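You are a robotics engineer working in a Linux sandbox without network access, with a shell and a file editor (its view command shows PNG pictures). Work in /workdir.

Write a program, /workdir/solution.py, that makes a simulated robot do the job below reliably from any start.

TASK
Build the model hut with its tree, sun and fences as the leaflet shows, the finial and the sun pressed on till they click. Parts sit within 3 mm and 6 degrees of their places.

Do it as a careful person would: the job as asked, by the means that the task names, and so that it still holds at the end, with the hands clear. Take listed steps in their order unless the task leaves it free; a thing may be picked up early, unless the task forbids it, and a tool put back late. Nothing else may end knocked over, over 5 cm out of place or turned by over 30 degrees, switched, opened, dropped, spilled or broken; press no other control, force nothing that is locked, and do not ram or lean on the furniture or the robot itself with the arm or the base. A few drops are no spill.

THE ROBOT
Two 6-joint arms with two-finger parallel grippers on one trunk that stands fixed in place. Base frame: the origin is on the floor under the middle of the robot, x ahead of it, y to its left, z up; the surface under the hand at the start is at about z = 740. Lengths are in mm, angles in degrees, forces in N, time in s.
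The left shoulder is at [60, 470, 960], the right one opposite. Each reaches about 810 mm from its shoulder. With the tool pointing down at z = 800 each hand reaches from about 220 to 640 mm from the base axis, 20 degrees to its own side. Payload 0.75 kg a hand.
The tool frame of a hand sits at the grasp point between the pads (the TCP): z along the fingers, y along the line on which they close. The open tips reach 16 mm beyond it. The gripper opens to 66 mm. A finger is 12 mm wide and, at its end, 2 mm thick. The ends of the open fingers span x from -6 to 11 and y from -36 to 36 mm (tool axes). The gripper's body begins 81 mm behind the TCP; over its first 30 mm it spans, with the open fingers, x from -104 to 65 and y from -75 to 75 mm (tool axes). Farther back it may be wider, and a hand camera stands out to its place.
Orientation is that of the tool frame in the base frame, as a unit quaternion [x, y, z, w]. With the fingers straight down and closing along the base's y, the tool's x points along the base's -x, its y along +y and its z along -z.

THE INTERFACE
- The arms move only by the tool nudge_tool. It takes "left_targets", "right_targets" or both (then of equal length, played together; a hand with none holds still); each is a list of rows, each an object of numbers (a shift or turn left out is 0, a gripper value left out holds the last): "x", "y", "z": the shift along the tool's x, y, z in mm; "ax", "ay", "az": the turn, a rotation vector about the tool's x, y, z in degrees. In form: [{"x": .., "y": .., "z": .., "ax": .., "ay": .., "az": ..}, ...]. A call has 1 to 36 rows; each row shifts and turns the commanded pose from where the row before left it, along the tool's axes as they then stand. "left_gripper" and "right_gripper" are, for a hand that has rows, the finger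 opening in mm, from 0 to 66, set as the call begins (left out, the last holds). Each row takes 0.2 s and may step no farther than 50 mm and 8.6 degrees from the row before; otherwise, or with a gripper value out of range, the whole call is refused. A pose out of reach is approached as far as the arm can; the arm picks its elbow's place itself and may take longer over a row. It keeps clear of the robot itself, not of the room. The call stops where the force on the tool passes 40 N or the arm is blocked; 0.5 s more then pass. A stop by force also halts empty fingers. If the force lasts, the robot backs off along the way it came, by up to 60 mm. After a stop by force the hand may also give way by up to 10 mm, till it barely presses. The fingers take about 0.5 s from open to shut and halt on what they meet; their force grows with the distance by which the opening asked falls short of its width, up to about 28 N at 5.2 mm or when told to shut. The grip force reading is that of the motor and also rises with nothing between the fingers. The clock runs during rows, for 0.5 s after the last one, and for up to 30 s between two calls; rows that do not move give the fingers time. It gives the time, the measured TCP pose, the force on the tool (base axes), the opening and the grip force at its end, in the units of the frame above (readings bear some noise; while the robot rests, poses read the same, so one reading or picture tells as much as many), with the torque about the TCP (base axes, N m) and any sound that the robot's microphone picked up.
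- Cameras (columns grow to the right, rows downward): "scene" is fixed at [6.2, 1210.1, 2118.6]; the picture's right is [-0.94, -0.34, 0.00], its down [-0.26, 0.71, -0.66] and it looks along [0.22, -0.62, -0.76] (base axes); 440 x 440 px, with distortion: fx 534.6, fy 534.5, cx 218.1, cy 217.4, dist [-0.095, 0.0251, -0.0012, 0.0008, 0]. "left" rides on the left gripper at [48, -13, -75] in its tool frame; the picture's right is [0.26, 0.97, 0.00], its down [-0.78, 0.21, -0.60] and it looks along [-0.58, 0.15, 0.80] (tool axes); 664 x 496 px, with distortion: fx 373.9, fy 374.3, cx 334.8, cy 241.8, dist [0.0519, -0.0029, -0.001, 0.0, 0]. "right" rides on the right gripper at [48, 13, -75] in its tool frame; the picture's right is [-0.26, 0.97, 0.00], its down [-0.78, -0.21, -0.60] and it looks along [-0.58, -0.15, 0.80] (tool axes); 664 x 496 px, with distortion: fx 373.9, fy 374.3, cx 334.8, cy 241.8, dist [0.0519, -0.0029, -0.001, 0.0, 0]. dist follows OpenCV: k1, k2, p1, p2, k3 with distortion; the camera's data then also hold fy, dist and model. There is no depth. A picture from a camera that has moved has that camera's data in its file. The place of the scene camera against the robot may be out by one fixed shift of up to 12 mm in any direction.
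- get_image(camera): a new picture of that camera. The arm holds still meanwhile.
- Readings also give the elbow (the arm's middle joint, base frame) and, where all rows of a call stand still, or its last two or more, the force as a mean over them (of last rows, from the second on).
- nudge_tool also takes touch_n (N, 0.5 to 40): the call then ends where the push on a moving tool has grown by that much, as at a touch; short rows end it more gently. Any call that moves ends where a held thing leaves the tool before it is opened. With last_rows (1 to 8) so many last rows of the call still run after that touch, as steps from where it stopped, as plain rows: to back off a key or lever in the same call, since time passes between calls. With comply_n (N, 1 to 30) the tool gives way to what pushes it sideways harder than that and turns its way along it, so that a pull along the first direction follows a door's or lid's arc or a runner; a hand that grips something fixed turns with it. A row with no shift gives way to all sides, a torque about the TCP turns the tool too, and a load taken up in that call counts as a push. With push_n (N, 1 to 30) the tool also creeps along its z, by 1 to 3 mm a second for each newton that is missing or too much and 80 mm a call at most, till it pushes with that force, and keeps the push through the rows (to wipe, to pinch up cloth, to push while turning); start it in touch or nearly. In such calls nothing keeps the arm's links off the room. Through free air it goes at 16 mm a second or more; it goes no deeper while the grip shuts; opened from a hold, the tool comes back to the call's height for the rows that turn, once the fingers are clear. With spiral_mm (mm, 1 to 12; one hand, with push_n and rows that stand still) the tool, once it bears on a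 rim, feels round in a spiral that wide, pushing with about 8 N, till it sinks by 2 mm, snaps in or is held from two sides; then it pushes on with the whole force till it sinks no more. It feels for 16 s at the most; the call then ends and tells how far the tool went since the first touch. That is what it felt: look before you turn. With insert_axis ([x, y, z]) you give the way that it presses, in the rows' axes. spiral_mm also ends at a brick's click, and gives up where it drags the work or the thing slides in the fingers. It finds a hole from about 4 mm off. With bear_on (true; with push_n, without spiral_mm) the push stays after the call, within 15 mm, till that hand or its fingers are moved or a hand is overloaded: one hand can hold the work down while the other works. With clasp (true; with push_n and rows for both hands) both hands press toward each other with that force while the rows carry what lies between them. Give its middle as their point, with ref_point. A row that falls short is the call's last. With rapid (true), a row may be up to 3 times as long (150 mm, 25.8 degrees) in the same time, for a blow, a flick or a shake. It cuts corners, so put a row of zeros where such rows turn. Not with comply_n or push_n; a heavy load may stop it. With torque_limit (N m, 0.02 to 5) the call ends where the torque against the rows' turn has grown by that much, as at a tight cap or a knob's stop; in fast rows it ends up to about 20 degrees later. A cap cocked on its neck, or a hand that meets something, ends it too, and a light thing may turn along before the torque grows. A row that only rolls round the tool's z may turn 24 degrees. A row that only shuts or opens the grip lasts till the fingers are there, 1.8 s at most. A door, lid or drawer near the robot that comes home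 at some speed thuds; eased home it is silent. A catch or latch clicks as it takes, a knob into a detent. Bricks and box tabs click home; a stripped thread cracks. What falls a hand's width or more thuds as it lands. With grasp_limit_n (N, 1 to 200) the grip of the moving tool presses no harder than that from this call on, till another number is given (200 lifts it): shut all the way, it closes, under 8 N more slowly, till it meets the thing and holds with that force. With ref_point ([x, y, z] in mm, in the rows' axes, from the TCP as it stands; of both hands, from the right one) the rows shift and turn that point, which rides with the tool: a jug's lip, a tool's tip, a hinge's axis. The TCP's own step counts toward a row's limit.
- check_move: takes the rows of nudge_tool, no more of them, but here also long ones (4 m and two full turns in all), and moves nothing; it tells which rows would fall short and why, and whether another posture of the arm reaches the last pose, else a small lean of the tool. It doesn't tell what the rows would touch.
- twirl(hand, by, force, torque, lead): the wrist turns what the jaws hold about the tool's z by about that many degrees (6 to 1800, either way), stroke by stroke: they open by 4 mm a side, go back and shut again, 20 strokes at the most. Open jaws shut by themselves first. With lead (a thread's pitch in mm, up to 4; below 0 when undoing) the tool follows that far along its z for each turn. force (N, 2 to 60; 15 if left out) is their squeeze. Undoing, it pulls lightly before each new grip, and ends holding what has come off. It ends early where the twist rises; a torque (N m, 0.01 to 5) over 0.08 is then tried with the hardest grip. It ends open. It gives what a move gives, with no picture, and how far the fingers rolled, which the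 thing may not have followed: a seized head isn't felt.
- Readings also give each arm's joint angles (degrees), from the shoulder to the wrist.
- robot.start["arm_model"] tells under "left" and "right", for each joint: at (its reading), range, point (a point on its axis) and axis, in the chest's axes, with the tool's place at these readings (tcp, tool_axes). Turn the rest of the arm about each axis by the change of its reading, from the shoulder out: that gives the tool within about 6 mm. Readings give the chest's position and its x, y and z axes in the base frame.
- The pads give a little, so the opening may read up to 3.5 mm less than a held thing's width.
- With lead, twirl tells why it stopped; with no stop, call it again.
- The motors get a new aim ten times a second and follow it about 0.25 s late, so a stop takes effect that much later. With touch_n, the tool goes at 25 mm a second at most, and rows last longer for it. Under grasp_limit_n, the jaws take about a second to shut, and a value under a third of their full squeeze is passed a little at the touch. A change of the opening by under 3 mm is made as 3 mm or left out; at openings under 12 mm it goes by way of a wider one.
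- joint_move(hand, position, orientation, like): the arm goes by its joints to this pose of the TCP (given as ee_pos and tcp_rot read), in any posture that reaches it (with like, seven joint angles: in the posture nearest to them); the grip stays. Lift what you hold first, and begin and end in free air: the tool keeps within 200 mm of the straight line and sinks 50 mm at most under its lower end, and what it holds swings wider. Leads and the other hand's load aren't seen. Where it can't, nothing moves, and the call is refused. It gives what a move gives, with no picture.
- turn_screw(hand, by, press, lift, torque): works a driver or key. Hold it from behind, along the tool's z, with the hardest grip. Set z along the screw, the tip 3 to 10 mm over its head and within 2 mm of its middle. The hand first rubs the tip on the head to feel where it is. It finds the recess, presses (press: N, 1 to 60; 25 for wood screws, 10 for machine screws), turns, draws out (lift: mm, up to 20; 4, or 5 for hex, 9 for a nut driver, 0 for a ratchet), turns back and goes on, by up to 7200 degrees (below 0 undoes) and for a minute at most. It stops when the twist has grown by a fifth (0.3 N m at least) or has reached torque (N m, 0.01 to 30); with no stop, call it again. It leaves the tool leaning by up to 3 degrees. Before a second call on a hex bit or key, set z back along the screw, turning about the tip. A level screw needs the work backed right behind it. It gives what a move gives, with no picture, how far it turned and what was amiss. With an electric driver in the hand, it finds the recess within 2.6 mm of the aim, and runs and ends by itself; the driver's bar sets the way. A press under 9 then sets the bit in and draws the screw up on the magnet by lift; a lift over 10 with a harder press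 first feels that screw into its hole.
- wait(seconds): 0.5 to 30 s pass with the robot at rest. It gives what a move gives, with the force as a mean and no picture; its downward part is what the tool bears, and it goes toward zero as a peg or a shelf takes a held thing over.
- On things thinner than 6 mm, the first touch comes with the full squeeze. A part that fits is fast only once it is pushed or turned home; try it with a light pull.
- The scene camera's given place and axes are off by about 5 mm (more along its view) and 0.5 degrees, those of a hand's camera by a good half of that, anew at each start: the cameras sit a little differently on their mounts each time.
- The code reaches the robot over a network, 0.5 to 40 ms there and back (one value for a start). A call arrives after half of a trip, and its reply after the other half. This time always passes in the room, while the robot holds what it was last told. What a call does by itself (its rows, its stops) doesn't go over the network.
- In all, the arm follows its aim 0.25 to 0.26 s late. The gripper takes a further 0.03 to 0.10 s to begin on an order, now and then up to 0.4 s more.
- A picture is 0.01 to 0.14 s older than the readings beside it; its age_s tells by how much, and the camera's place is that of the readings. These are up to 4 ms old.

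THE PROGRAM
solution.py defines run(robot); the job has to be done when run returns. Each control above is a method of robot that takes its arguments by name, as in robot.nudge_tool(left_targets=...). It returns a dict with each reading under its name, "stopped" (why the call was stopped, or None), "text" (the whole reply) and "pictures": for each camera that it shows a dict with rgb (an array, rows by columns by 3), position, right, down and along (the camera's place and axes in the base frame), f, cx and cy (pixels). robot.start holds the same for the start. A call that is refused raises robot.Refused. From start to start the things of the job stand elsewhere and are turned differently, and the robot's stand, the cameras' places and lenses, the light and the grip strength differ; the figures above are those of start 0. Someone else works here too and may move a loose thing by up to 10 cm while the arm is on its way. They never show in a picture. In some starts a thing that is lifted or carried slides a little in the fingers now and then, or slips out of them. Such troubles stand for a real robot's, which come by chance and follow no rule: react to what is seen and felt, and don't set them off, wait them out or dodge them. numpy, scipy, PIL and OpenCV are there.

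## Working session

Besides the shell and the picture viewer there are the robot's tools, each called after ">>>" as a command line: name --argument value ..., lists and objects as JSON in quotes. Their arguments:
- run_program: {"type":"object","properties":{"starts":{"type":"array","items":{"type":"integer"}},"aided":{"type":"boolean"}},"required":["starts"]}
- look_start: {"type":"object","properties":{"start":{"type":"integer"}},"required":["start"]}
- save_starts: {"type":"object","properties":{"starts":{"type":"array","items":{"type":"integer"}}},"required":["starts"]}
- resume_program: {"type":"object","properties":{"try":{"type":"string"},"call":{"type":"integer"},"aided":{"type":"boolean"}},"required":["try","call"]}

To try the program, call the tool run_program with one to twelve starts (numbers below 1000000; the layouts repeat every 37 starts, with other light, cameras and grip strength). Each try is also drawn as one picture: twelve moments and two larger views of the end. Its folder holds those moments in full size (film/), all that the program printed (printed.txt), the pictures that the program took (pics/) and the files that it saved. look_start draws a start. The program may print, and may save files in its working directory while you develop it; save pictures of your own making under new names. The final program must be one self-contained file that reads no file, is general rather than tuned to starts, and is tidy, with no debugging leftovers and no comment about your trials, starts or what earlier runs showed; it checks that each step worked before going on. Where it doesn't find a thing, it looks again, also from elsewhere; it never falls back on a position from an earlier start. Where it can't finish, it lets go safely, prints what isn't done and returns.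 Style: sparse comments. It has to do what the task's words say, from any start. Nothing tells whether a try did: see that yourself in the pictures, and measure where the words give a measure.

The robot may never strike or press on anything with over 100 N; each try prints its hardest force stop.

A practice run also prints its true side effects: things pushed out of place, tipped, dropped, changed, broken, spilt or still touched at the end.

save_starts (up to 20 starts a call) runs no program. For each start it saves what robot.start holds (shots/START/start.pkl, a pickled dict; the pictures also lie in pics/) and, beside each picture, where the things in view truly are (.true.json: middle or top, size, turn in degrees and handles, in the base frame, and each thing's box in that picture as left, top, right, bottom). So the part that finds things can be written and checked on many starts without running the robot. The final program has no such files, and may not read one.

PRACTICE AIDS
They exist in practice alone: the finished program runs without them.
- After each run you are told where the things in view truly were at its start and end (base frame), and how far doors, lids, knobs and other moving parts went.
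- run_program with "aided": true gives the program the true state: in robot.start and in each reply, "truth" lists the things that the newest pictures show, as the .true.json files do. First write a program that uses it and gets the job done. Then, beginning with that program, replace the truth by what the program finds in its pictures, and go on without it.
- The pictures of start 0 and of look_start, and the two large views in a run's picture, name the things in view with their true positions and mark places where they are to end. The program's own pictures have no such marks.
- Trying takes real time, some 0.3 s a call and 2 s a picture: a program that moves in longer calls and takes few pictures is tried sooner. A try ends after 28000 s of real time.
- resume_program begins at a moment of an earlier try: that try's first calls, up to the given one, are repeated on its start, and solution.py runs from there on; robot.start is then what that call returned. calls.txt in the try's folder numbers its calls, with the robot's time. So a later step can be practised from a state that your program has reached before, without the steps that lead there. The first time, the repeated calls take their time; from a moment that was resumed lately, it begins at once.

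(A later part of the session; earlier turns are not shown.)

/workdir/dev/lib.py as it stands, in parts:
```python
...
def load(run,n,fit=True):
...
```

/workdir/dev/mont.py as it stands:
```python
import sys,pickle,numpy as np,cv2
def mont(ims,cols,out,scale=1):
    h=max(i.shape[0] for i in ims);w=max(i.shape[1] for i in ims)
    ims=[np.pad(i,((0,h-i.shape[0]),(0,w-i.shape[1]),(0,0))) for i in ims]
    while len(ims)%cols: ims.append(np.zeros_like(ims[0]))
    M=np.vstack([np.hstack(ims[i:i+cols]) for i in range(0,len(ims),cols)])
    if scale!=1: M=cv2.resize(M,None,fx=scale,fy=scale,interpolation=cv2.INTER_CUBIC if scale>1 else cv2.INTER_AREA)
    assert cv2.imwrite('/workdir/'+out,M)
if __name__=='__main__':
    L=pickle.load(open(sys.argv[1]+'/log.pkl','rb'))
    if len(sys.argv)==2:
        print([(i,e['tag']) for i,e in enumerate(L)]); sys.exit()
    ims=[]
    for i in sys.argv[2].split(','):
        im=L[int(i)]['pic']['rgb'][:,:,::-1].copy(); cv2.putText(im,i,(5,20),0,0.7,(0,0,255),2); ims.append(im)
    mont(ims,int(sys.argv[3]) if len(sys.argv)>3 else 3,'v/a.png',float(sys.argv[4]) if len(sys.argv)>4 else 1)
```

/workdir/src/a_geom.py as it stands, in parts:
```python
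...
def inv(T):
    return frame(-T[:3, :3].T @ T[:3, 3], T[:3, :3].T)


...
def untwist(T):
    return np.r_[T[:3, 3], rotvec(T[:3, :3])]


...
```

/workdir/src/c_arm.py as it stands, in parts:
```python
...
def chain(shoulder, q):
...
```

```bash
cd /workdir; cat src/z_debug.py; ls runs/039_start66; sed -n 660,676p runs/039_start66/calls.txt | cut -c1-400
```

```text
import pickle, time, os, traceback, functools
np.set_printoptions(precision=2, suppress=True, linewidth=220)
LOG = open('log.txt', 'w', buffering=1); T0 = time.time(); COUNT = [0, 0]
def log(*a): print('%4d %4.0f' % (COUNT[1], time.time() - T0), *a, file=LOG)
def dump(w):
    ix = lambda p: None if p is None else ('a', w.arms.index(p)) if isinstance(p, Arm) else ('b', w.bodies.index(p))
    return dict(arms=[{k: (ix(v) if k == 'held' else {a: b for a, b in v.items() if a != 'pictures'} if k == 'reply' else v.copy() if hasattr(v, 'copy') else v) for k, v in vars(a).items() if k not in ('robot', 'other')} for a in w.arms],
                bodies=[(ix(b.parent), b.T, (b in w.filled.values(), b.sure)) for b in w.bodies], filled={SEATS.index(s): w.bodies.index(p) for s, p in w.filled.items()}, cov=w.cov.copy(), leaflet=w.leaflet and w.leaflet[1])
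def undump(w, d):
    ix = lambda p: None if p is None else (w.arms if p[0] == 'a' else w.bodies)[p[1]]
    for a, v in zip(w.arms, d['arms']): vars(a).update(v); a.held = ix(v['held']); a.par = a.par.copy()
    for b, (p, T, placed) in zip(w.bodies, d['bodies']): b.parent, b.T, (_, b.sure) = ix(p), T, placed or (False, False)
    w.filled = {SEATS[k]: w.bodies[i] for k, i in d.get('filled', {}).items()}
    w.cov = d['cov'].copy()
    if d['leaflet'] is not None: w.leaflet = (LEAFLET, d['leaflet'])
class Counting:
    def __init__(s, robot): s.r, s.start, s.Refused = robot, robot.start, robot.Refused
    def __getattr__(s, name):
        def call(**k):
            r = getattr(s.r, name)(**k); COUNT[1] += 1
            if name == 'get_image': s.image = r
            if name != 'get_image' and (r.get('stopped') or any(w in r['text'] for w in ('out of reach', 'click', 'thud', 'ound', 'crack'))):
                log('REPLY', r.get('stopped'), [l for l in r['text'].split('\n') if not l.startswith(('left_', 'right_', 'chest', 't:'))])
            return r
        return call
os.makedirs('dbg', exist_ok=True)
_picture = Surveyor.picture
def picture(self, arm):
    p = _picture(self, arm); COUNT[0] += 1; p.n = COUNT[0]
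    data = dict(self.robot.image['pictures'][arm.side]); data['rgb'] = cv2.imencode('.png', data['rgb'])[1]
    d = dump(self.world); d['cov'] = d['cov'].astype(np.float32)
    pickle.dump(dict(side=arm.side, data=data, state=d), open('dbg/%03d.pkl' % p.n, 'wb'))
    return p
Surveyor.picture = picture
def save_fit(w, p):
    if hasattr(p, 'n'): pickle.dump([(b.pose() if b.T is not None else None) for b in w.bodies] + [p.pose(), p.arm.eye()], open('dbg/%03d.fit' % p.n, 'wb'))
def short(name): return ''.join(w[0] for w in name.split()) if ' ' in name else name[:3]
_update = World.update
def update(self, p, bodies):
    r = _update(self, p, bodies); save_fit(self, p)
    log('   pic', getattr(p, 'n', 0), p.arm.side[0], ' '.join('%s:%.0f' % (short(b.kind.name), 100 * v) for b, v in r.items()))
    return r
World.update = update
def after(cls, name, note):
    f = getattr(cls, name)
    def g(self, *a, **k):
        r = f(self, *a, **k); note(self, r, *a, **k); return r
    setattr(cls, name, g)
def before(cls, name, note):
    f = getattr(cls, name)
    def g(self, *a, **k):
        note(self, *a, **k); return f(self, *a, **k)
    setattr(cls, name, g)
def pose_text(T): return '%s yaw %.0f tilt %.1f' % (T[:3, 3].round(1), heading(T[:3, 0]), angle(T[:3, 2], UP))
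def rel(self, seat, part, nominal=False):
    T = inv(self.lawn.pose() @ seat.T if nominal else self.world.seat_pose(seat)) @ part.pose(); yaw = heading(T[:3, 0]); k = part.kind.turns
    return untwist(T @ turn(rz(-round(yaw * k / 360) * 360 / k if k else -yaw)))
after(Surveyor, 'refit', lambda s, r, pics, *a, **k: [save_fit(s.world, p) for p in pics])
before(Handler, 'take', lambda s, part, g: log('TAKE', part.kind.name, g.arm.side, 'cost %.1f' % g.cost, 'lean %.0f' % angle(g.tool[:3, 2], -UP), carry(g.tool, PAD), g.width, g.open_start, g.open_end, 'from', pose_text(part.pose()), 'to', g.goal[:3, 3].round(), 'pic', COUNT[0] + 1))
after(Handler, 'close_on', lambda s, hold, part, g: log(' closed', g.arm.gap, g.arm.reply[g.arm.side + '_grasp_force'], untwist(hold @ g.tool)))
after(Handler, 'take', lambda s, r, part, g: log(' held', g.arm.gap, untwist(part.T @ g.tool)))
after(Handler, 'set_down', lambda s, r, *a: log(' set down'))
before(Handler, 'put_away', lambda s, arm: log('PUT AWAY', arm.held.kind.name))
before(Handler, 'slide_lawn', lambda s, goal: log('SLIDE', pose_text(s.lawn.pose()), 'to', pose_text(goal)))
after(Handler, 'slide_lawn', lambda s, r, goal: log(' slid', pose_text(s.lawn.pose())))
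before(Surveyor, 'survey', lambda s: log('SURVEY', s.rounds + 1, 'pic', COUNT[0] + 1))
after(Surveyor, 'examine', lambda s, r, part, place: log('EXAMINE', part.kind.name, r, place.round(), pose_text(part.pose()) if part.T is not None else None, 'pic', COUNT[0]))
SEAT = [None]
before(Fitter, 'shove', lambda s, arm, T: log(' SHOVE', arm.side, (T - arm.pose())[:3, 3]))
after(Fitter, 'shove', lambda s, r, arm, T: log(' shoved', (T - arm.pose())[:3, 3]))
after(Handler, 'lower', lambda s, r, arm, T, slack: log('    lower', r, (arm.pose() - T)[:3, 3], arm.reply[arm.side + '_force']))
after(Fitter, 'measure', lambda s, r, seat: log('MEASURE', seat.kind.name, *[(inv(s.lawn.pose() @ k.T) @ s.world.filled[k].pose() @ frame(k.kind.shape.middle))[:2, 3] for k in s.world.stack(seat)], 'pic', COUNT[0]))
def _seen(s, r, arm, pictures=(), seat=None):
    seat = SEAT[0]
    if pictures: log(' sight %.2f' % r, 'hold', untwist(turn(DOWN) @ arm.held.T)[:3], 'rel', rel(s, seat, arm.held), 'seat', (inv(s.lawn.pose() @ seat.T) @ s.world.seat_pose(seat))[:3, 3], 'pic', COUNT[0])
    elif r < 0.6: log(' weak hold %.2f' % r, 'pic', COUNT[0])
after(Handler, 'see_held', _seen)
before(Fitter, 'mate', lambda s, arm, seat, g: SEAT.__setitem__(0, seat))
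after(Fitter, 'enter', lambda s, r, arm, seat, e: log(' ENTER', short(seat.kind.name), r, e.way, e.tilt, rel(s, seat, arm.held)))
before(Fitter, 'press', lambda s, arm, T, f: log(' PRESS', arm.side, 'lean %.0f' % angle(T[:3, 2], -UP), f))
after(Fitter, 'recheck', lambda s, r, seat: log('RECHECK', seat.kind.name, r))
after(Fitter, 'lock', lambda s, r, seat: log('LOCK', r))
after(Fitter, 'gauge', lambda s, r, arm, part, seat: log('GAUGE', seat.kind.name, '%.2f' % r, rel(s, seat, part), 'misfit %.2f' % part.misfit(s.lawn.pose() @ seat.T), 'pic', COUNT[0]))
after(Builder, 'inspect', lambda s, r: log('INSPECT', ' '.join('%s:%.2f' % (short(seat.kind.name), p.misfit(s.lawn.pose() @ seat.T)) for seat, p in s.world.filled.items())))
before(Builder, 'fill', lambda s, seat: checkpoint(s, 'seat%d' % SEATS.index(seat)))
before(Builder, 'lock', lambda s, seat: checkpoint(s, 'lock%d' % SEATS.index(seat)))
_build = Builder.build
def build(self):
    try: _build(self)
    except Exception as e:
        where = ' < '.join(f.name for f in traceback.extract_tb(e.__traceback__)[::-1] if f.name not in ('g', 'build'))
        log('TROUBLE', e, '|', where if isinstance(e, Trouble) else traceback.format_exc(), 'pic', COUNT[0]); checkpoint(self, 'trouble%d' % self.rounds); raise
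Builder.build = build
TRACE = [None]
_enter = Fitter.enter
def enter(self, arm, seat, e):
    TRACE[0] = (self, seat)
    try: return _enter(self, arm, seat, e)
    finally: TRACE[0] = None
Fitter.enter = enter
def traced(arm, r, poses, **k):
    if TRACE[0] and arm.held:
        s, seat = TRACE[0]; S = inv(s.world.seat_pose(seat)); log('    at', rel(s, seat, arm.held), 'err', carry(S, arm.held.pose()[:3, 3]) - carry(S, (poses[-1] @ arm.held.T)[:3, 3]), 'F', arm.reply[arm.side + '_force'])
    elif 'lead' in k and np.any(k['lead']): log('    lead', k['lead'], 'err', arm.pose()[:3, 3] - poses[-1][:3, 3], 'F', arm.reply.get(arm.side + '_mean force'), arm.reply[arm.side + '_force'], arm.gap)
after(Arm, 'trace', traced)
SERVO = open('servo.pkl', 'ab', buffering=0)
_follow = Arm.follow
def follow(arm, path, lead=None, **k):
    q0, side0, m = arm.q, arm.band_side.copy(), arm.band_middle.copy()
    r = _follow(arm, path, lead, **k)
    pickle.dump(dict(call=COUNT[1], arm=arm.side, q0=q0, side0=side0, side=arm.band_side.copy(), m=m, path=np.array(path), lead=lead, q=arm.q, aim=solve(arm.shoulder, arm.command), done=r, rest=k.get('rest', 0), held=arm.held and arm.held.kind.name, F=arm.reply[arm.side + '_force']), SERVO)
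    return r
Arm.follow = follow
def checkpoint(self, name):
    d = dump(self.world); d['job'] = dict(rounds=self.rounds, slides_left=self.slides_left); d['locked'] = [SEATS.index(s) for s in self.locked]
    pickle.dump(d, open('dbg/%d.state' % COUNT[1], 'wb')); log('   CHECKPOINT', name, 'call', COUNT[1])
def resumed(robot, run, call, skip=True):
    c = Counting(robot); d = pickle.load(open('/workdir/runs/%s/dbg/%d.state' % (run, call), 'rb'))
    c.start = pickle.load(open('/workdir/shots/0/start.pkl', 'rb')); h = Builder(c); c.start = robot.start
    COUNT[1] = call; undump(h.world, d); vars(h).update(d.get('job', dict(rounds=1, lawn_moves=5))); h.slides_left = d['job'].get('slides_left', 5 - d['job'].get('lawn_moves', 0)); h.locked = {SEATS[k]: True for k in d.get('locked', [11])}
    for a in h.arms: a.note(robot.start)
    if skip: h.survey = lambda f=h.survey, n=[]: f() if n else n.append(1)
    return h
_run = run
def run(robot): _run(Counting(robot))
def go_on(h):
    globals()['Builder'] = lambda robot: h
    _run(h.robot)
calls.txt
dbg
film
film.png
log.txt
pics
printed.txt
servo.pkl
solution.py
660 1197.8 s get_image
661 1203.9 s nudge_tool
662 1209.2 s nudge_tool
663 1209.2 s get_image
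664 1209.2 s get_image
665 1211.0 s nudge_tool
666 1212.0 s nudge_tool
667 1212.9 s nudge_tool
668 1213.8 s nudge_tool
669 1214.8 s nudge_tool
670 1215.7 s nudge_tool
671 1216.7 s nudge_tool
672 1218.4 s nudge_tool
673 1220.1 s nudge_tool
674 1220.2 s get_image
675 1220.2 s get_image
676 1221.5 s nudge_tool
```

```bash
cd /workdir; cat src/f_look.py; cat dev/q2.py dev/lib.py
```

```text
# ---------------------------------------------------------------- looking

CLEARLY = 0.75
NUDGED = FLAT * (0.4, 0.4, 0, 0, 0, 0.15)
SWAY, SHIFT = np.array([0.1, 0.1, 0, 0.35, 0.35, 0]), np.array([0.5, 0.5, 0, 0.1, 0.1, 0])
# Where each camera aims across the table, from how far, and with what tilt and roll.
OVERVIEW = {'left': [(70, 430, -5, 0), (70, 380, 0, -45), (240, 380, -20, 30),
                     (400, 400, -25, 0), (400, 380, -15, 60), (560, 380, -20, -40)],
            'right': [(70, 400, 10, 0), (70, 340, 25, 45), (-100, 380, -10, -30),
                      (-270, 400, -25, 0), (-270, 380, -15, -60), (-430, 380, -20, 40)]}


class Surveyor:
    """Moves the cameras about and keeps the world up to date."""

    def __init__(self, robot):
        self.robot, self.world = robot, World(robot)
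        self.arms, self.lawn = self.world.arms, self.world.lawn
        self.rounds, self.random = 0, np.random.default_rng(1)

    def picture(self, arm):
        picture = Picture(arm, self.robot.get_image(camera=arm.side)['pictures'][arm.side])
        arm.q = picture.q
        return picture

    def travel(self, arm, q, gap=None):
        if not self.reaches(arm, q, gap):
            self.park(arm.other)
            if not self.reaches(arm, q, gap):
                raise Trouble('no free way for the %s arm' % arm.side)

    def reaches(self, arm, q, gap=66):
        """Takes an arm to q if there is a way."""
        gap = None if arm.held else gap
        stations = q is not None and route(self.world, arm, q, max(gap or 0, arm.gap))
        if stations:
            self.checked(arm, arm.sweep(stations, gap=gap, rest=1))
            arm.catch_up()
        return bool(stations)

    def checked(self, arm, done):
        part = arm.held
        if part and arm.gap < 0.75 * arm.held_width - 1:
            arm.held = part.parent = part.T = None
            part.sure = False
            raise Trouble('the %s slipped out of the fingers' % part.kind.name)
        if not done:
            raise Trouble('the arm was stopped')

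    def park(self, arm):
        """Takes an arm to its own side; the other one goes first where it is in the way."""
        for mover in (arm, arm.other, arm):
            q = mover.joints(frame((300, 470 * mover.sign, 1060), DOWN))
            if (norm(q - mover.q) < 8 or self.reaches(mover, q, None)) and mover is arm:
                return
        raise Trouble('the %s arm cannot get out of the way' % arm.side)

    def overview(self, arm):
        """Pictures of an arm's half of the table, from other places each round."""
        self.park(arm.other)
        pictures = []
        for view in OVERVIEW[arm.side]:
            for scatter in (self.rounds > 1, 0.5, 0):
                x, y, distance, tilt, roll = (470, *view) + scatter * self.random.normal(0, (30, 25, 15, 5, 20))
                target = np.array([x, y, TABLE + 20])
                R = rz(heading(target - arm.shoulder)) @ ry(-tilt) @ DOWN @ rz(roll)
                gaze = unit(np.array([-0.5, 0.135 * arm.sign, 0.86]))
                if self.reaches(arm, arm.joints(frame(target - R @ (distance * gaze + arm.mount[:3, 3]), R))):
                    pictures.append(self.picture(arm))
                    break
        if len(pictures) < 2:
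            raise Trouble('the %s hand cannot look round' % arm.side)
        greys = np.vstack([p.table_colour() for p in pictures])
        arm.balance = np.median(greys / greys[:, 1:2], 0).astype(np.float32)
        for picture in pictures[:3]:
            self.world.see_fingers(picture)
        return pictures

    def locate(self, board, pictures):
        world = self.world
        if board.T is not None:
            world.loosen(board, 2 * NUDGED)

        def seen():
            return max(world.update(p, [board]).get(board, 0) for p in pictures) >= board.kind.seen

        if not seen():
            world.find_board(board, pictures)
            if not seen() and (board is self.lawn or board.T is None):
                raise Trouble('the %s is not in sight' % board.kind.name)

    def confirm(self, part, pictures):
        """Tells whether the pictures agree with a part being where it is taken to be."""
        world, support = self.world, []
        for picture in pictures:
            saved = world.save()
            world.loosen(part, SETTLED)
            support += world.align(picture, [part]).values()
            world.restore(saved)
        return not support or np.sort(support)[-2:].mean() > part.kind.seen

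    def survey(self):
        """Looks over the whole table, and closely at each part that is not where it is taken to be."""
        world, pictures = self.world, []
        self.rounds += 1
        self.park(self.arms[1])
        for arm in self.arms:
            taken = self.overview(arm)
            self.locate(self.lawn, taken[:3])
            self.locate(world.trays[arm.side], taken[1:])
            pictures += taken
        if world.leaflet is None:
            world.find_leaflet(pictures)
            for part, (_, side, at, yaw) in zip(world.parts, PACKING):
                world.put(part, world.trays[side].pose() @ frame(at, rz(yaw)), POCKET if at[2] else LOOSE, world.trays[side])
                part.sure = True
        fast = [carrier for seat in world.filled for carrier in world.carriers(seat)] + [arm.held for arm in self.arms]
        missing = [part for part in world.parts if part not in fast and not (part.sure and self.confirm(part, pictures))]
        for part in missing:
            part.sure = False
        for part in sorted(missing, key=lambda p: -p.shape.radius):
            self.search(part, pictures)

    def search(self, part, pictures):
        world = self.world
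        leads = likely_places(world, pictures, part)
        if part.T is not None and all(norm(part.middle() - place) > 25 for place in leads[:2]):
            leads.insert(0 if part in world.filled.values() else 1, part.middle())
        if any(self.examine(part, place) for place in leads):
            world.filled = {seat: other for seat, other in world.filled.items() if other is not part}
        elif part in world.filled.values():
            part.sure = True

    def views(self, arm, place, distance, count, ignore=()):
        """Pictures of a place from several sides."""
        pictures, ways, liked = [], [], self.random.normal(0, 0.3, 3) * (self.rounds > 1)

        def wish(way):
            return abs(way[2] - 0.8) + way @ liked + sum(4 * max(0, 1 - angle(way, w) / 65) for w in ways)

        for _ in range(count):
            q = viewpoint(self.world, arm, place, distance, wish, ignore)
            if q is None:
                break
            ways.append(unit(carry(arm.pose(q), arm.mount[:3, 3]) - place))
            if self.reaches(arm, q):
                pictures.append(self.picture(arm))
                self.world.update(pictures[-1], self.world.boards)
        return pictures

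    def nearest_arm(self, place):
        arm = min(self.arms, key=lambda a: norm(a.shoulder - place))
        self.park(arm.other)
        return arm

    def examine(self, part, place):
        pictures = self.views(self.nearest_arm(place), place, 170 + part.shape.radius, 3, [part])
        part.sure = False
        for _ in range(1 + (part.kind is SUN)):  # Glare can hide its flat face until its outline is known.
            part.sure = len(pictures) > 1 and identify(self.world, pictures, part, place)
        return part.sure

    def refit(self, pictures, part, sigma, axes=None, seat=None):
        """Fits a part and those that carry its seat, allowing for wider shifts if need be; gives the part's support."""
        world, saved, best = self.world, self.world.save(), (-1,)
        others = world.neighbours(seat) if seat else []
        stacks = [[world.filled[s] for s in world.stack(SEATS[k]) if s is not seat] for k in (seat.on if seat else ())]
        riding = [part] * bool(seat and seat.over_peg and part.parent is self.lawn)
        watched, weak = [part] + [stack[-1] for stack in stacks], []
        for widening in (1, 4, 10):
            world.loosen(part, (widening if part in weak else 1) * sigma, axes)
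            for board in world.boards:
                world.loosen(board, min(widening, 2.5) * NUDGED)
            for other in others:
                world.loosen(other, 0.4 * SETTLED)
            for foot, *above in stacks:
                scale = min(widening, 3 if foot.kind.turns else 7) if set(weak) & {foot, *above, *riding} else 1
                world.loosen(foot, scale * (SHIFT if foot.kind is LARGE_ROOF else SWAY), along=above + riding)
            results = [world.update(p, [*world.boards, part, *others]) for p in pictures]
            support = {b: [r[b] for r in results if b in r] or [int(b is not part)] for b in watched}
            means = [np.mean(s) for s in support.values()]
            if np.mean(means) > best[0] + 0.008 * widening:
                best = np.mean(means), means, world.save()
            world.restore(saved)
            weak = weak or [b for b in watched if min(support[b]) < CLEARLY]
            if not weak or widening > 1 and min(best[1]) > CLEARLY:
                break
        world.restore(best[2])
        return best[1][0]
from lib import *
def state(run,name):
    w=load(run,1,False)[0]; undump(w,pickle.load(open(f'/workdir/runs/{run}/dbg/{name}.state','rb'))); return w
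if __name__=='__main__':
  for run,c in (('022_start1',308),('022_start2',366)):
    w=state(run,c)
    for arm in w.arms:
        O=Obstacles(w,arm,[None],floor=TABLE+45); q=arm.joints(frame((300,470*arm.sign,1060),DOWN))
        print(arm.side,arm.q,arm.pose()[:3,3],O.gap(arm.balls()),Obstacles(w,arm,alone=True).gap(arm.balls()),q)
        print([round(O.gap(arm.balls(x)),1) for x in np.linspace(arm.q,q,12)])
        try: print(np.array(route(w,arm,q,66)))
        except Trouble as e: print(e)
import sys,pickle,glob,time,os; sys.path.insert(0,'/workdir/dev')
from mont import mont
for f in sorted(glob.glob('/workdir/src/[a-s]_*.py')): exec(compile(open(f).read(),f,'exec'))
np.set_printoptions(precision=2,suppress=True,linewidth=200)
class Fake:
    def __init__(s,start): s.start=start
def overlay(w,pic,bodies=None,scale=1,crop=None):
    im=cv2.resize(pic.rgb[:,:,::-1],None,fx=scale,fy=scale,interpolation=cv2.INTER_CUBIC)
    for b in (w.known() if bodies is None else bodies):
        for u,v in (w.marks(pic,b,w.screens(pic,w.known())).uv+.5)*scale-.5: cv2.circle(im,(int(round(u*4)),int(round(v*4))),3,(255,0,255),-1,cv2.LINE_AA,2)
    return im if crop is None else im[crop[1]*scale:crop[3]*scale,crop[0]*scale:crop[2]*scale]
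def names(sup): return ' '.join('%s:%.2f'%(b.kind.name,v) for b,v in sup.items())
def pose_str(T): return '%s yaw %.1f tilt %.1f'%(T[:3,3].round(1),heading(T[:3,0]),angle(T[:3,2],UP))
_z=open('/workdir/src/z_debug.py').read()
exec(_z[_z.index('def dump'):_z.index('class Counting')])
def load(run,n,fit=True):
    d=pickle.load(open(f'/workdir/runs/{run}/dbg/{n:03d}.pkl','rb'))
    if d['data']['rgb'].ndim<3: d['data']['rgb']=cv2.imdecode(d['data']['rgb'],1)
    st={**d['state']['arms'][0]['reply'],'pictures':{'left':d['data'],'right':d['data']}}
    w=World(Fake(st)); undump(w,d['state']); w.cov=w.cov.astype(float); arm=w.arms[d['side']=='right']; p=Picture(arm,d['data'])
    f=f'/workdir/runs/{run}/dbg/{n:03d}.fit'
    if fit and os.path.exists(f):
        F=pickle.load(open(f,'rb'))
        for b,T in zip(w.bodies,F): b.parent,b.T=None,T
        p.pose=lambda: F[-2]
    return w,p
```

```bash
cd /workdir/dev; cat > sv.py <<'E'
from lib import *
def servo(run):
    f=open(f'/workdir/runs/{run}/servo.pkl','rb'); out=[]
    while True:
        try: out.append(pickle.load(f))
        except EOFError: return out
if __name__=='__main__':
    for s in servo(sys.argv[1]):
        if int(sys.argv[2])<=s['call']<=int(sys.argv[3]):
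            print(s['call'],s['arm'][0],'tgt',s['path'][-1],'q-tgt',s['q']-s['path'][-1],'q-aim',s['q']-s['aim'],'m',s['m'][1:3],'side',s['side'][1:3],s['lead'] is not None,s['F'])
E
python sv.py 039_start66 660 720
```

```text
661 l tgt [-34.58  44.31  45.75  -2.57  67.73   5.36] q-tgt [-0.06  1.81 -3.47  0.    1.48 -0.37] q-aim [-0.15  1.22 -3.99 -0.2   2.53  0.24] m [ 0.54 -0.92] side [ 1. -1.] False [-1.4, -1.2, 3.1]
662 r tgt [ 41.45  43.22  48.67   7.57  51.36 -80.38] q-tgt [ 1.01 -0.18  0.36 -0.75 -0.18  0.92] q-aim [-0.1  -0.84  0.85  0.06  0.16  0.37] m [0.46 0.1 ] side [ 1. -1.] False [-11.9, -12.0, -2.3]
665 l tgt [-34.52  43.76  50.14  -2.73  63.23   5.58] q-tgt [-0.14  0.53 -0.67  0.35 -0.18 -0.72] q-aim [-0.27  3.46 -3.06  0.15  1.91 -0.37] m [ 1.8 -2. ] side [-1.  1.] False [15.7, -10.7, 0.8]
666 l tgt [-34.52  43.76  50.14  -2.73  63.23   5.58] q-tgt [-0.07  0.53 -0.93  0.04  0.67 -0.01] q-aim [-0.29  3.83 -3.32  0.09  2.25 -0.16] m [ 2.18 -2.  ] side [-1.  1.] False [7.6, -5.1, -2.2]
667 l tgt [-34.52  43.82  50.61  -2.74  62.7    5.6 ] q-tgt [-0.04 -0.05 -0.84 -0.01 -0.06  0.01] q-aim [-0.3   3.49 -3.23  0.05  2.2  -0.15] m [ 2.41 -2.  ] side [-1.  1.] False [9.0, -7.0, 0.0]
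668 l tgt [-34.52  43.82  50.61  -2.74  62.7    5.6 ] q-tgt [-0.05 -0.08 -0.4   0.14 -0.18  0.08] q-aim [-0.32  2.46 -2.79  0.17  1.87 -0.05] m [ 2.39 -2.  ] side [-0.14  1.  ] False [0.4, -0.3, -1.3]
669 l tgt [-34.52  43.82  50.61  -2.74  62.7    5.6 ] q-tgt [-0.02 -0.15 -0.26  0.01 -0.16 -0.  ] q-aim [-0.32  1.07 -2.65  0.13  1.61  0.11] m [ 2.35 -2.  ] side [1. 1.] False [4.7, -4.7, 2.9]
670 l tgt [-34.52  43.82  50.61  -2.74  62.7    5.6 ] q-tgt [-0.04 -0.22  0.29  0.15 -0.63 -0.15] q-aim [-0.35  0.94 -2.1   0.27  1.07 -0.04] m [ 2.28 -2.  ] side [1. 1.] False [6.7, -4.6, 2.0]
671 l tgt [-34.52  43.82  50.61  -2.74  62.7    5.6 ] q-tgt [ 0.08 -0.14 -1.   -0.19  0.26  0.06] q-aim [-0.24  0.92 -2.47 -0.    1.68 -0.12] m [ 2.19 -1.87] side [ 1. -1.] False [-13.9, 9.4, -2.8]
672 l tgt [-34.52  43.97  51.49  -2.76  61.68   5.66] q-tgt [ 0.08 -0.28 -0.36 -0.18 -0.35  0.09] q-aim [-0.01  0.72 -2.75 -0.29  1.56 -0.06] m [ 2.12 -2.  ] side [1. 1.] True [-1.2, 1.4, 1.6]
673 l tgt [-34.52  43.94  51.36  -2.76  61.83   5.65] q-tgt [-0.06 -0.01 -0.71  0.08 -0.1  -0.03] q-aim [-0.05  0.98 -3.1  -0.04  1.81  0.03] m [ 2.12 -2.  ] side [1. 1.] True [3.6, -3.0, 3.7]
676 l tgt [-34.58  43.74  49.03  -2.69  63.54   5.52] q-tgt [-0.01  0.25 -1.6   0.12  0.67  0.09] q-aim [ 0.    3.49 -3.21 -0.04  2.2   0.23] m [ 2.12 -2.  ] side [-1. -1.] False [-1.8, 1.9, -4.6]
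677 l tgt [-34.54  43.81  46.74  -2.6   66.77   5.48] q-tgt [-0.08 -0.01 -0.99  0.05 -0.22  0.1 ] q-aim [-0.18  3.35 -2.6  -0.    1.61  0.29] m [ 2.23 -2.  ] side [-1. -1.] False [-2.6, 0.4, -5.2]
680 l tgt [-34.46  43.36  50.94  -2.97  62.44   5.79] q-tgt [-0.04  0.28 -1.14  0.22  0.08  0.04] q-aim [-0.37  3.64 -3.53  0.4   2.19 -0.03] m [ 2.23 -2.  ] side [-1.  1.] False [16.1, -11.2, 1.5]
681 l tgt [-34.46  43.36  50.94  -2.97  62.44   5.79] q-tgt [ 0.04 -0.1  -0.61 -0.08 -0.39 -0.01] q-aim [-0.32  3.45 -3.    0.25  1.78  0.04] m [ 2.43 -2.  ] side [-1.  1.] False [15.3, -11.1, 0.2]
682 l tgt [-34.46  43.42  51.4   -2.99  61.92   5.82] q-tgt [ 0.09  0.21 -1.24 -0.26  0.51  0.14] q-aim [-0.16  1.47 -3.63 -0.11  2.5   0.09] m [ 2.38 -2.  ] side [1. 1.] False [-4.1, 3.7, 0.7]
683 l tgt [-34.46  43.42  51.4   -2.99  61.92   5.82] q-tgt [ 0.08 -0.05 -0.64 -0.13 -0.39  0.16] q-aim [ 0.08  3.55 -3.03 -0.21  1.83  0.47] m [ 2.48 -2.  ] side [-1.  1.] False [14.7, -10.3, 0.8]
684 l tgt [-34.46  43.42  51.4   -2.99  61.92   5.82] q-tgt [-0.09 -0.15 -0.1   0.07 -0.34 -0.09] q-aim [-0.05  2.44 -2.49 -0.06  1.33  0.29] m [ 2.45 -2.  ] side [-0.12  1.  ] False [9.6, -7.7, 0.9]
685 l tgt [-34.46  43.42  51.4   -2.99  61.92   5.82] q-tgt [-0.08  0.03 -0.41 -0.09  0.38  0.01] q-aim [-0.29  1.29 -2.8  -0.04  1.89  0.12] m [ 2.39 -2.  ] side [1. 1.] False [0.8, -0.3, 0.9]
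686 l tgt [-34.46  43.42  51.4   -2.99  61.92   5.82] q-tgt [-0.04 -0.11 -0.7   0.25  0.5  -0.13] q-aim [-0.38  1.69 -3.09  0.11  2.57  0.01] m [ 2.4 -2. ] side [0.53 1.  ] False [-10.5, 6.5, -3.8]
687 l tgt [-34.45  43.57  52.27  -3.01  60.9    5.88] q-tgt [ 0.1  -0.18 -0.75 -0.02 -0.5   0.04] q-aim [-0.26  1.04 -3.14  0.21  1.79  0.02] m [ 2.35 -2.  ] side [1. 1.] True [4.0, -2.8, 3.8]
688 l tgt [-34.46  43.5   51.9   -3.    61.34   5.85] q-tgt [ 0.01 -0.09 -0.7  -0.04 -0.52  0.07] q-aim [-0.1   1.14 -3.09  0.13  1.77  0.22] m [ 2.35 -2.  ] side [1. 1.] True [4.8, -2.6, 3.2]
691 l tgt [-34.47  43.29  50.09  -2.95  62.07   5.8 ] q-tgt [ 0.01  0.06 -1.85  0.07  0.58 -0.08] q-aim [-0.1   3.53 -3.45  0.16  2.49  0.2 ] m [ 2.35 -2.  ] side [-1. -1.] False [0.1, -0.2, -3.6]
692 l tgt [-34.45  43.35  47.67  -2.92  65.87   5.61] q-tgt [-0.    0.01 -1.65  0.02  0.27 -0.11] q-aim [-0.13  3.42 -3.26  0.22  2.23  0.14] m [ 2.38 -2.  ] side [-0.92 -1.  ] False [-2.8, 2.1, -5.4]
695 l tgt [-34.45  43.29  51.13  -3.07  62.14   5.71] q-tgt [-0.02  0.01 -0.09 -0.05 -0.77 -0.3 ] q-aim [-0.26  1.65 -2.48  0.21  1.57 -0.4 ] m [ 2.38 -2.  ] side [0.65 1.  ] False [6.4, -4.7, 2.2]
696 l tgt [-34.45  43.29  51.13  -3.07  62.14   5.71] q-tgt [ 0.08  0.03 -0.16 -0.18  0.16  0.36] q-aim [-0.23  1.82 -2.55 -0.07  1.58  0.05] m [ 2.39 -2.  ] side [0.52 1.  ] False [1.8, -1.3, -1.4]
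697 l tgt [-34.45  43.36  51.58  -3.08  61.62   5.74] q-tgt [ 0.07  0.05 -0.67 -0.13  0.04  0.26] q-aim [-0.01  1.32 -3.06 -0.24  1.91  0.42] m [ 2.4 -2. ] side [1. 1.] False [1.9, -0.6, 2.3]
698 l tgt [-34.45  43.36  51.58  -3.08  61.62   5.74] q-tgt [-0.16  0.   -0.63  0.44  0.13 -0.54] q-aim [-0.16  2.19 -3.02  0.27  2.02 -0.27] m [ 2.42 -2.  ] side [0.21 1.  ] False [4.6, -2.3, 0.4]
699 l tgt [-34.45  43.36  51.58  -3.08  61.62   5.74] q-tgt [-0.09 -0.03 -0.58  0.16  0.06 -0.39] q-aim [-0.46  2.22 -2.97  0.45  2.01 -0.66] m [ 2.42 -2.  ] side [0.15 1.  ] False [-3.6, 2.8, -2.4]
700 l tgt [-34.45  43.36  51.58  -3.08  61.62   5.74] q-tgt [ 0.18 -0.01 -0.63 -0.45  0.02  0.58] q-aim [-0.23  1.6  -3.02 -0.09  1.99  0.13] m [ 2.41 -2.  ] side [0.71 1.  ] False [-3.1, 1.6, -0.2]
701 l tgt [-34.45  43.36  51.58  -3.08  61.62   5.74] q-tgt [ 0.09 -0.04 -0.52 -0.26 -0.15  0.44] q-aim [ 0.07  1.43 -2.91 -0.36  1.84  0.55] m [ 2.4 -2. ] side [0.83 1.  ] False [2.8, -1.6, 1.4]
702 l tgt [-34.45  43.51  52.45  -3.11  60.6    5.8 ] q-tgt [-0.08 -0.08 -0.93  0.17  0.35 -0.25] q-aim [-0.07  1.18 -3.32 -0.    2.26 -0.06] m [ 2.39 -2.  ] side [1. 1.] True [4.1, -2.6, 3.0]
703 l tgt [-34.42  43.36  52.43  -3.12  60.78   5.83] q-tgt [-0.03  0.09 -0.81 -0.05  0.14 -0.01] q-aim [-0.3   1.66 -3.2  -0.01  2.06 -0.  ] m [ 2.39 -2.  ] side [0.72 1.  ] True [-7.1, 4.7, -2.2]
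706 l tgt [-34.52  43.16  50.18  -3.01  62.62   5.57] q-tgt [ 0.04  0.01 -0.69  0.19  0.02 -0.31] q-aim [-0.22  3.52 -2.3   0.13  1.56 -0.05] m [ 2.39 -2.  ] side [-1. -1.] False [-0.2, -0.1, -4.7]
707 l tgt [-34.43  43.44  47.51  -3.04  65.98   5.54] q-tgt [ 0.08 -0.13 -1.13 -0.3   0.26  0.27] q-aim [-0.19  1.13 -2.74 -0.17  1.81  0.14] m [ 2.39 -2.  ] side [ 1. -1.] False [-13.9, 10.0, -3.8]
710 l tgt [-34.29  42.97  51.8   -3.34  61.5    5.86] q-tgt [ 0.05  0.18 -0.84 -0.06 -0.02  0.23] q-aim [-0.18  3.63 -3.22 -0.07  2.03  0.22] m [ 2.33 -2.  ] side [-1.  1.] False [14.8, -11.1, 1.3]
711 l tgt [-34.29  42.97  51.8   -3.34  61.5    5.86] q-tgt [ 0.05 -0.03 -0.7   0.05 -0.19 -0.02] q-aim [-0.01  3.55 -3.09 -0.14  1.8   0.44] m [ 2.46 -2.  ] side [-1.  1.] False [15.5, -9.7, 0.0]
712 l tgt [-34.29  43.05  52.24  -3.35  60.98   5.89] q-tgt [ 0.05 -0.2  -0.17 -0.06 -0.57 -0.07] q-aim [ 0.14  1.5  -2.56 -0.09  1.38  0.25] m [ 2.44 -2.  ] side [0.66 1.  ] False [6.5, -3.9, 3.2]
713 l tgt [-34.29  43.05  52.24  -3.35  60.98   5.89] q-tgt [ 0.   -0.22 -0.11 -0.01  0.14  0.03] q-aim [ 0.16  1.01 -2.5  -0.21  1.45  0.14] m [ 2.35 -2.  ] side [1. 1.] False [-7.7, 5.5, -0.2]
714 l tgt [-34.29  43.05  52.24  -3.35  60.98   5.89] q-tgt [-0.09  0.06 -0.47  0.16  0.13 -0.  ] q-aim [ 0.07  1.19 -2.85 -0.06  1.88  0.19] m [ 2.25 -2.  ] side [1. 1.] False [-2.4, 1.9, 0.7]
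715 l tgt [-34.29  43.05  52.24  -3.35  60.98   5.89] q-tgt [-0.07  0.01 -0.84 -0.06  0.36  0.1 ] q-aim [-0.17  2.34 -3.23 -0.05  2.17  0.28] m [ 2.28 -2.  ] side [-0.04  1.  ] False [-4.0, 2.5, -0.9]
716 l tgt [-34.29  43.05  52.24  -3.35  60.98   5.89] q-tgt [ 0.1   0.07 -0.99 -0.02  0.26 -0.  ] q-aim [-0.11  2.67 -3.38 -0.17  2.23  0.47] m [ 2.29 -2.  ] side [-0.28  1.  ] False [-1.2, 0.3, -1.0]
717 l tgt [-34.29  43.21  53.09  -3.38  59.97   5.96] q-tgt [-0.1  -0.09 -0.53  0.24 -0.28 -0.22] q-aim [-0.02  1.1  -2.91  0.11  1.81  0.08] m [ 2.32 -2.  ] side [1. 1.] True [4.1, -2.6, 2.6]
718 l tgt [-34.35  43.25  53.06  -3.36  59.96   5.89] q-tgt [-0.09 -0.16 -0.34  0.23 -0.39 -0.2 ] q-aim [-0.1   1.04 -2.73  0.21  1.7  -0.03] m [ 2.32 -2.  ] side [1. 1.] True [0.9, -0.1, 2.8]
```

```bash
cd /workdir/dev; cat > sv2.py <<'E'
from sv import *
for s in servo(sys.argv[1]):
    if s['arm'][0]==sys.argv[4] and int(sys.argv[2])<=s['call']<=int(sys.argv[3]):
        sh=np.array([60,470*(1 if sys.argv[4]=='l' else -1),960.])
        d=untwist(inv(chain(sh,s['aim'])[6])@chain(sh,s['q'])[6])
        print(s['call'],'q',s['q'].round(),'q-aim',s['q']-s['aim'],'tool',d.round(1),'m',s['m'][1:5],s['lead'] is not None,s['done'])
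E
python sv2.py 039_start66 0 665 l | awk 'NR%7==0'; grep -n REPLY ../runs/039_start66/log.txt | cut -c1-330
```

```text
14 q [ -0. -24. 113.  -0.  89.  -2.] q-aim [ 0.29  0.69 -0.27 -0.67  0.11 -0.02] tool [-1.7 -1.2  1.5  0.6  0.6 -0.3] m [ 0.75 -0.23 -0.56  0.2 ] False True
45 q [-43.  46.  73.   9.  57.  23.] q-aim [-0.24 -0.46 -0.4   0.35  0.21 -0.53] tool [-3.5  1.4 -6.2 -0.6 -0.5 -0.2] m [ 0.95 -0.23  0.04  0.19] True True
53 q [-39.  41.  84.  -0.  54.  31.] q-aim [-0.24  2.12 -0.73  0.05  0.44 -0.7 ] tool [ 2.5 -3.7 14.9  0.9  1.6 -0.4] m [ 0.95 -0.23  0.04  0.19] True True
65 q [ -24.   11.  131.   14.   41. -119.] q-aim [-0.35 -1.16 -0.68 -0.76  0.79  0.62] tool [ 3.  -4.3 -8.5  0.9  0.6  0.1] m [ 0.38 -0.51 -0.43  0.56] False True
77 q [-39.  41.  74.  -5.  45.  34.] q-aim [-0.12  1.08 -0.35 -0.09  0.36  0.11] tool [ 3.6 -3.2  8.1  0.7  0.9  0.1] m [ 0.8  -0.43  0.22  0.51] False True
85 q [-38.  47.  54.  -6.  70.  33.] q-aim [0.01 2.21 0.05 0.03 0.41 0.11] tool [ 9.1 -2.7 21.7  1.3  2.3 -0.1] m [ 0.73 -0.27  0.18  0.41] False True
101 q [-43.  43.  69. -10.  64. -59.] q-aim [-0.25 -0.75 -0.47  0.48  0.76 -0.64] tool [ 1.4 -2.9 -8.6  0.2 -0.5  0. ] m [0.23 0.03 0.13 0.41] False True
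108 q [-47.  47.  64.  -0.  68. -67.] q-aim [ 0.06 -0.57 -0.03 -0.    0.37 -0.23] tool [-0.6 -0.2 -5.6  0.2 -0.1 -0.3] m [ 0.43 -0.15  0.4   0.45] True True
121 q [  4.   4. 130.   0.  46.   8.] q-aim [-0.28  0.6   0.6  -0.52  0.39 -0.07] tool [ 6.5 -3.8  5.3  0.6  1.5 -0.1] m [-0.12  0.16 -0.84  0.48] False True
132 q [-36.  34.  88.   3.  49.  32.] q-aim [ 0.02  1.46 -0.61  0.05  0.86 -0.19] tool [ 3.9 -2.5  9.7  0.9  1.5 -0.2] m [ 0.25 -0.1  -0.07  0.67] False True
144 q [ 14.   6. 126.  -0.  47.  19.] q-aim [-0.33 -0.41  0.36 -1.1   0.27  0.46] tool [ 1.  -5.2 -0.9  0.8 -0.1  0. ] m [ 0.11  0.27 -0.92  0.34] False True
156 q [-38.  31.  92. -12.  55. -52.] q-aim [-0.21 -0.75 -0.86  0.66  0.91 -0.7 ] tool [-0.5 -4.5 -9.2  0.3 -0.7  0.2] m [ 0.23 -0.17  0.39  0.48] False True
167 q [ -14.   37.   76.   10.   68. -102.] q-aim [-0.13 -0.73 -0.13 -0.64  0.51  0.13] tool [ 1.9  0.  -7.1  0.2  0.6 -0.1] m [ 0.65 -0.69  0.32  0.74] False True
180 q [-45.  45.  52.   7.  80. -67.] q-aim [-0.34  2.37 -1.37  0.31  1.03  0.06] tool [ 4.2 -0.2 15.5 -1.9  0.5  0.6] m [ 1.08 -1.12 -0.13  1.04] False True
187 q [-46.  44.  57.  10.  75. -69.] q-aim [ 0.08  2.28 -1.24 -0.12  0.99  0.14] tool [ 2.9  1.5 15.6 -1.8  0.9  0.2] m [ 1.26 -1.45  0.02  1.08] True True
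196 q [-47.  47.  63.  10.  66. -70.] q-aim [-0.02 -0.55 -0.79  0.02  0.48 -0.1 ] tool [-3.1 -3.5 -8.9  0.7 -0.4 -0.3] m [ 1.26 -1.45  0.02  1.08] True True
208 q [ 2. 41. 76. -0. 61. 97.] q-aim [-0.16 -0.51  0.46 -0.5   0.26  0.06] tool [-3.2 -1.8 -2.4  0.2 -0.5 -0. ] m [ 0.58 -0.   -0.7   0.36] False True
220 q [-37.  41.  59.  -2.  77.  33.] q-aim [ 0.12  2.22 -0.55 -0.22  0.56  0.27] tool [ 3.4 -1.1 18.2  1.4  1.8  0.1] m [ 1.01 -1.07  0.03  0.89] False True
231 q [-38.  47.  57.   0.  76.  31.] q-aim [ 0.22  0.08 -1.9  -0.06  1.32 -0.05] tool [-2.6  3.9 -8.9 -0.2 -0.5 -0.3] m [ 1.02 -0.96  0.09  0.83] True True
243 q [ 4. 26. 97. -0. 56. 99.] q-aim [-0.09 -0.6   0.01 -0.99  0.33  0.56] tool [-3.5  0.6 -4.5 -0.4 -0.8  0.1] m [ 0.53 -0.21 -0.57  0.41] False True
255 q [-37.  31.  74.  -3.  76. -56.] q-aim [-0.03  2.   -1.22  0.05  0.88 -0.41] tool [-0.9 -0.6 11.  -1.4  0.9 -0.4] m [ 0.89 -0.78  0.07  0.72] False True
266 q [-38.  32.  79.   0.  69. -58.] q-aim [ 0.1  -0.44 -1.04  0.18  0.73  0.34] tool [-3.1 -2.4 -8.8  0.6 -0.5  0.3] m [ 0.83 -0.75  0.08  0.66] True True
278 q [-10.  24. 100.  -1.  56. -95.] q-aim [-0.23 -0.68 -0.47 -0.51  0.42  0.37] tool [ 3.4 -2.6 -7.1  0.7  0.5  0.3] m [ 0.88 -0.79  0.09  0.64] False True
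291 q [-46.  36.  65.   2.  81.  22.] q-aim [ 0.12  0.19 -1.26  0.33  1.05  0.06] tool [-0.6  2.8 -4.8 -0.3  0.1 -0. ] m [ 1.09 -1.27  0.11  0.82] False True
300 q [-45.  34.  72.   0.  73.  23.] q-aim [-0.05 -0.14 -1.5   0.18  1.1   0.02] tool [-3.5  1.7 -8.8 -0.4 -0.4  0.1] m [ 1.17 -1.31  0.19  0.95] True True
310 q [-46.  36.  75.   0.  69.  23.] q-aim [ 0.08  2.27 -0.51  0.14  0.37  0.04] tool [ 3.2 -0.1 17.5  0.7  2.   0. ] m [ 1.17 -1.31  0.19  0.95] False True
350 q [-61.  59.  53. -15.  30.  20.] q-aim [ 0.4   0.05 -0.94  0.84  1.28 -0.17] tool [-2.   5.1 -2.5 -0.3  0.5  0.4] m [ 1.55 -1.47  0.85  0.96] False True
362 q [ -55.   42.   61.   38.   87. -111.] q-aim [ 0.28  0.09 -1.52 -0.29  0.53  0.62] tool [-4.4 -3.9 -4.   0.3  0.4 -0.5] m [ 1.5  -1.3   0.12  0.66] False True
369 q [ -55.   43.   63.   39.   86. -113.] q-aim [ 0.23  0.08 -1.21  0.15  0.38  0.4 ] tool [-4.6 -3.9 -3.1  0.4 -0.  -0.5] m [ 1.5  -1.14 -0.04  0.44] True True
445 q [-42.  38.  52.   0.  90.  -2.] q-aim [ 0.23  0.67 -1.88  0.02  1.38  0.58] tool [-1.9  2.2 -3.6 -0.   0.2  0.3] m [ 0.75 -0.77  0.02  0.33] False True
456 q [-42.  37.  57.   0.  85.  -2.] q-aim [-0.4  -1.13 -2.13  0.02  1.04  0.12] tool [ -4.8  -3.8 -21.6   0.1  -2.2   0.5] m [ 1.69 -1.77  0.15  1.  ] True True
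467 q [ -17.   38.   53.  -46.   85. -134.] q-aim [-0.2   0.76 -1.7   0.04  0.83 -0.49] tool [ 3.1  0.8  0.2 -0.3 -0.2  0.3] m [ 1.01 -0.97 -0.06  0.3 ] False True
477 q [-41.  29.  76.  -2.  65.  -0.] q-aim [-0.39 -0.08 -1.06 -0.24  0.74  0.29] tool [-3.5 -4.7 -5.6  0.3 -0.4  0.6] m [ 1.29 -1.42  0.04  0.77] True True
487 q [  7.  15. 102. -33.  51.  75.] q-aim [-0.52  2.29 -1.65 -0.21  0.86 -0.22] tool [-1.5  0.3 11.2  1.6  0.4 -0.2] m [ 1.52 -1.8  -0.03  0.76] False True
497 q [-24.  47.  62. -40.  55.  79.] q-aim [-0.07  0.23 -1.21  0.63  0.77 -0.72] tool [-3.2  1.7 -1.8  0.   0.1  0.2] m [ 0.94 -0.77 -0.02  0.53] False True
508 q [-27.  52.  37. -27.  76.  60.] q-aim [-0.07  3.82 -3.45  0.42  1.7  -0.92] tool [10.2  2.  19.9  1.6  1.4 -0.9] m [ 1.61 -1.88  0.7   0.97] False True
598 q [ 51.  47.  84. -36. 102.  14.] q-aim [-1.08  0.22  0.01 -1.08  0.16 -0.45] tool [-1.4 -7.4  6.2  0.4  0.7  0.1] m [ 0.54 -0.95  0.38  0.1 ] False True
610 q [   9.   20.  126.   56.   40. -124.] q-aim [-0.75  1.27 -0.77 -1.73 -0.23  1.07] tool [ 9.8 -2.8  2.2 -0.4  1.2  0.7] m [ 0.59 -0.6  -1.88  0.04] False True
622 q [-46.  14. 125.  29.  70. -19.] q-aim [ 0.34  1.04 -1.32  0.26  0.56  0.74] tool [-5.2  2.3 -0.5 -0.3  0.4  0.4] m [ 0.26 -1.05 -0.42  0.8 ] False True
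633 q [ 10.  29. 128. -53.  56. -32.] q-aim [-0.81 -0.55 -0.62 -0.36  1.19 -0.85] tool [ 8.2 -3.8 -1.1 -0.1  0.8  0.3] m [ 0.36 -0.7  -0.49  0.76] False True
644 q [-31.  23. 128. -93.  40. 140.] q-aim [-0.12  1.21 -1.23  1.2  -0.14 -1.12] tool [ 2.5  2.2  4.9  0.6  0.6 -0.1] m [ 0.27 -1.    1.52 -0.17] False True
656 q [-56.  24. 117.  29.  27. -66.] q-aim [ 0.07 -0.91 -1.15 -0.74  1.15  1.51] tool [-9.3 -4.  -7.8  0.3 -0.8  0.3] m [ 0.58 -0.9   0.2   0.75] False True
1903:1826 2957 REPLY stopped in row 4 (left hand): the force on the tool changed by as much as was asked; the commanded pose now lies on the row's line, as far along as the tool got ["left joints allow a turn about the tool's z of: [160.0, -180.0]", "stopped in row 4 (left hand): the force on the tool changed by as much as was a
```

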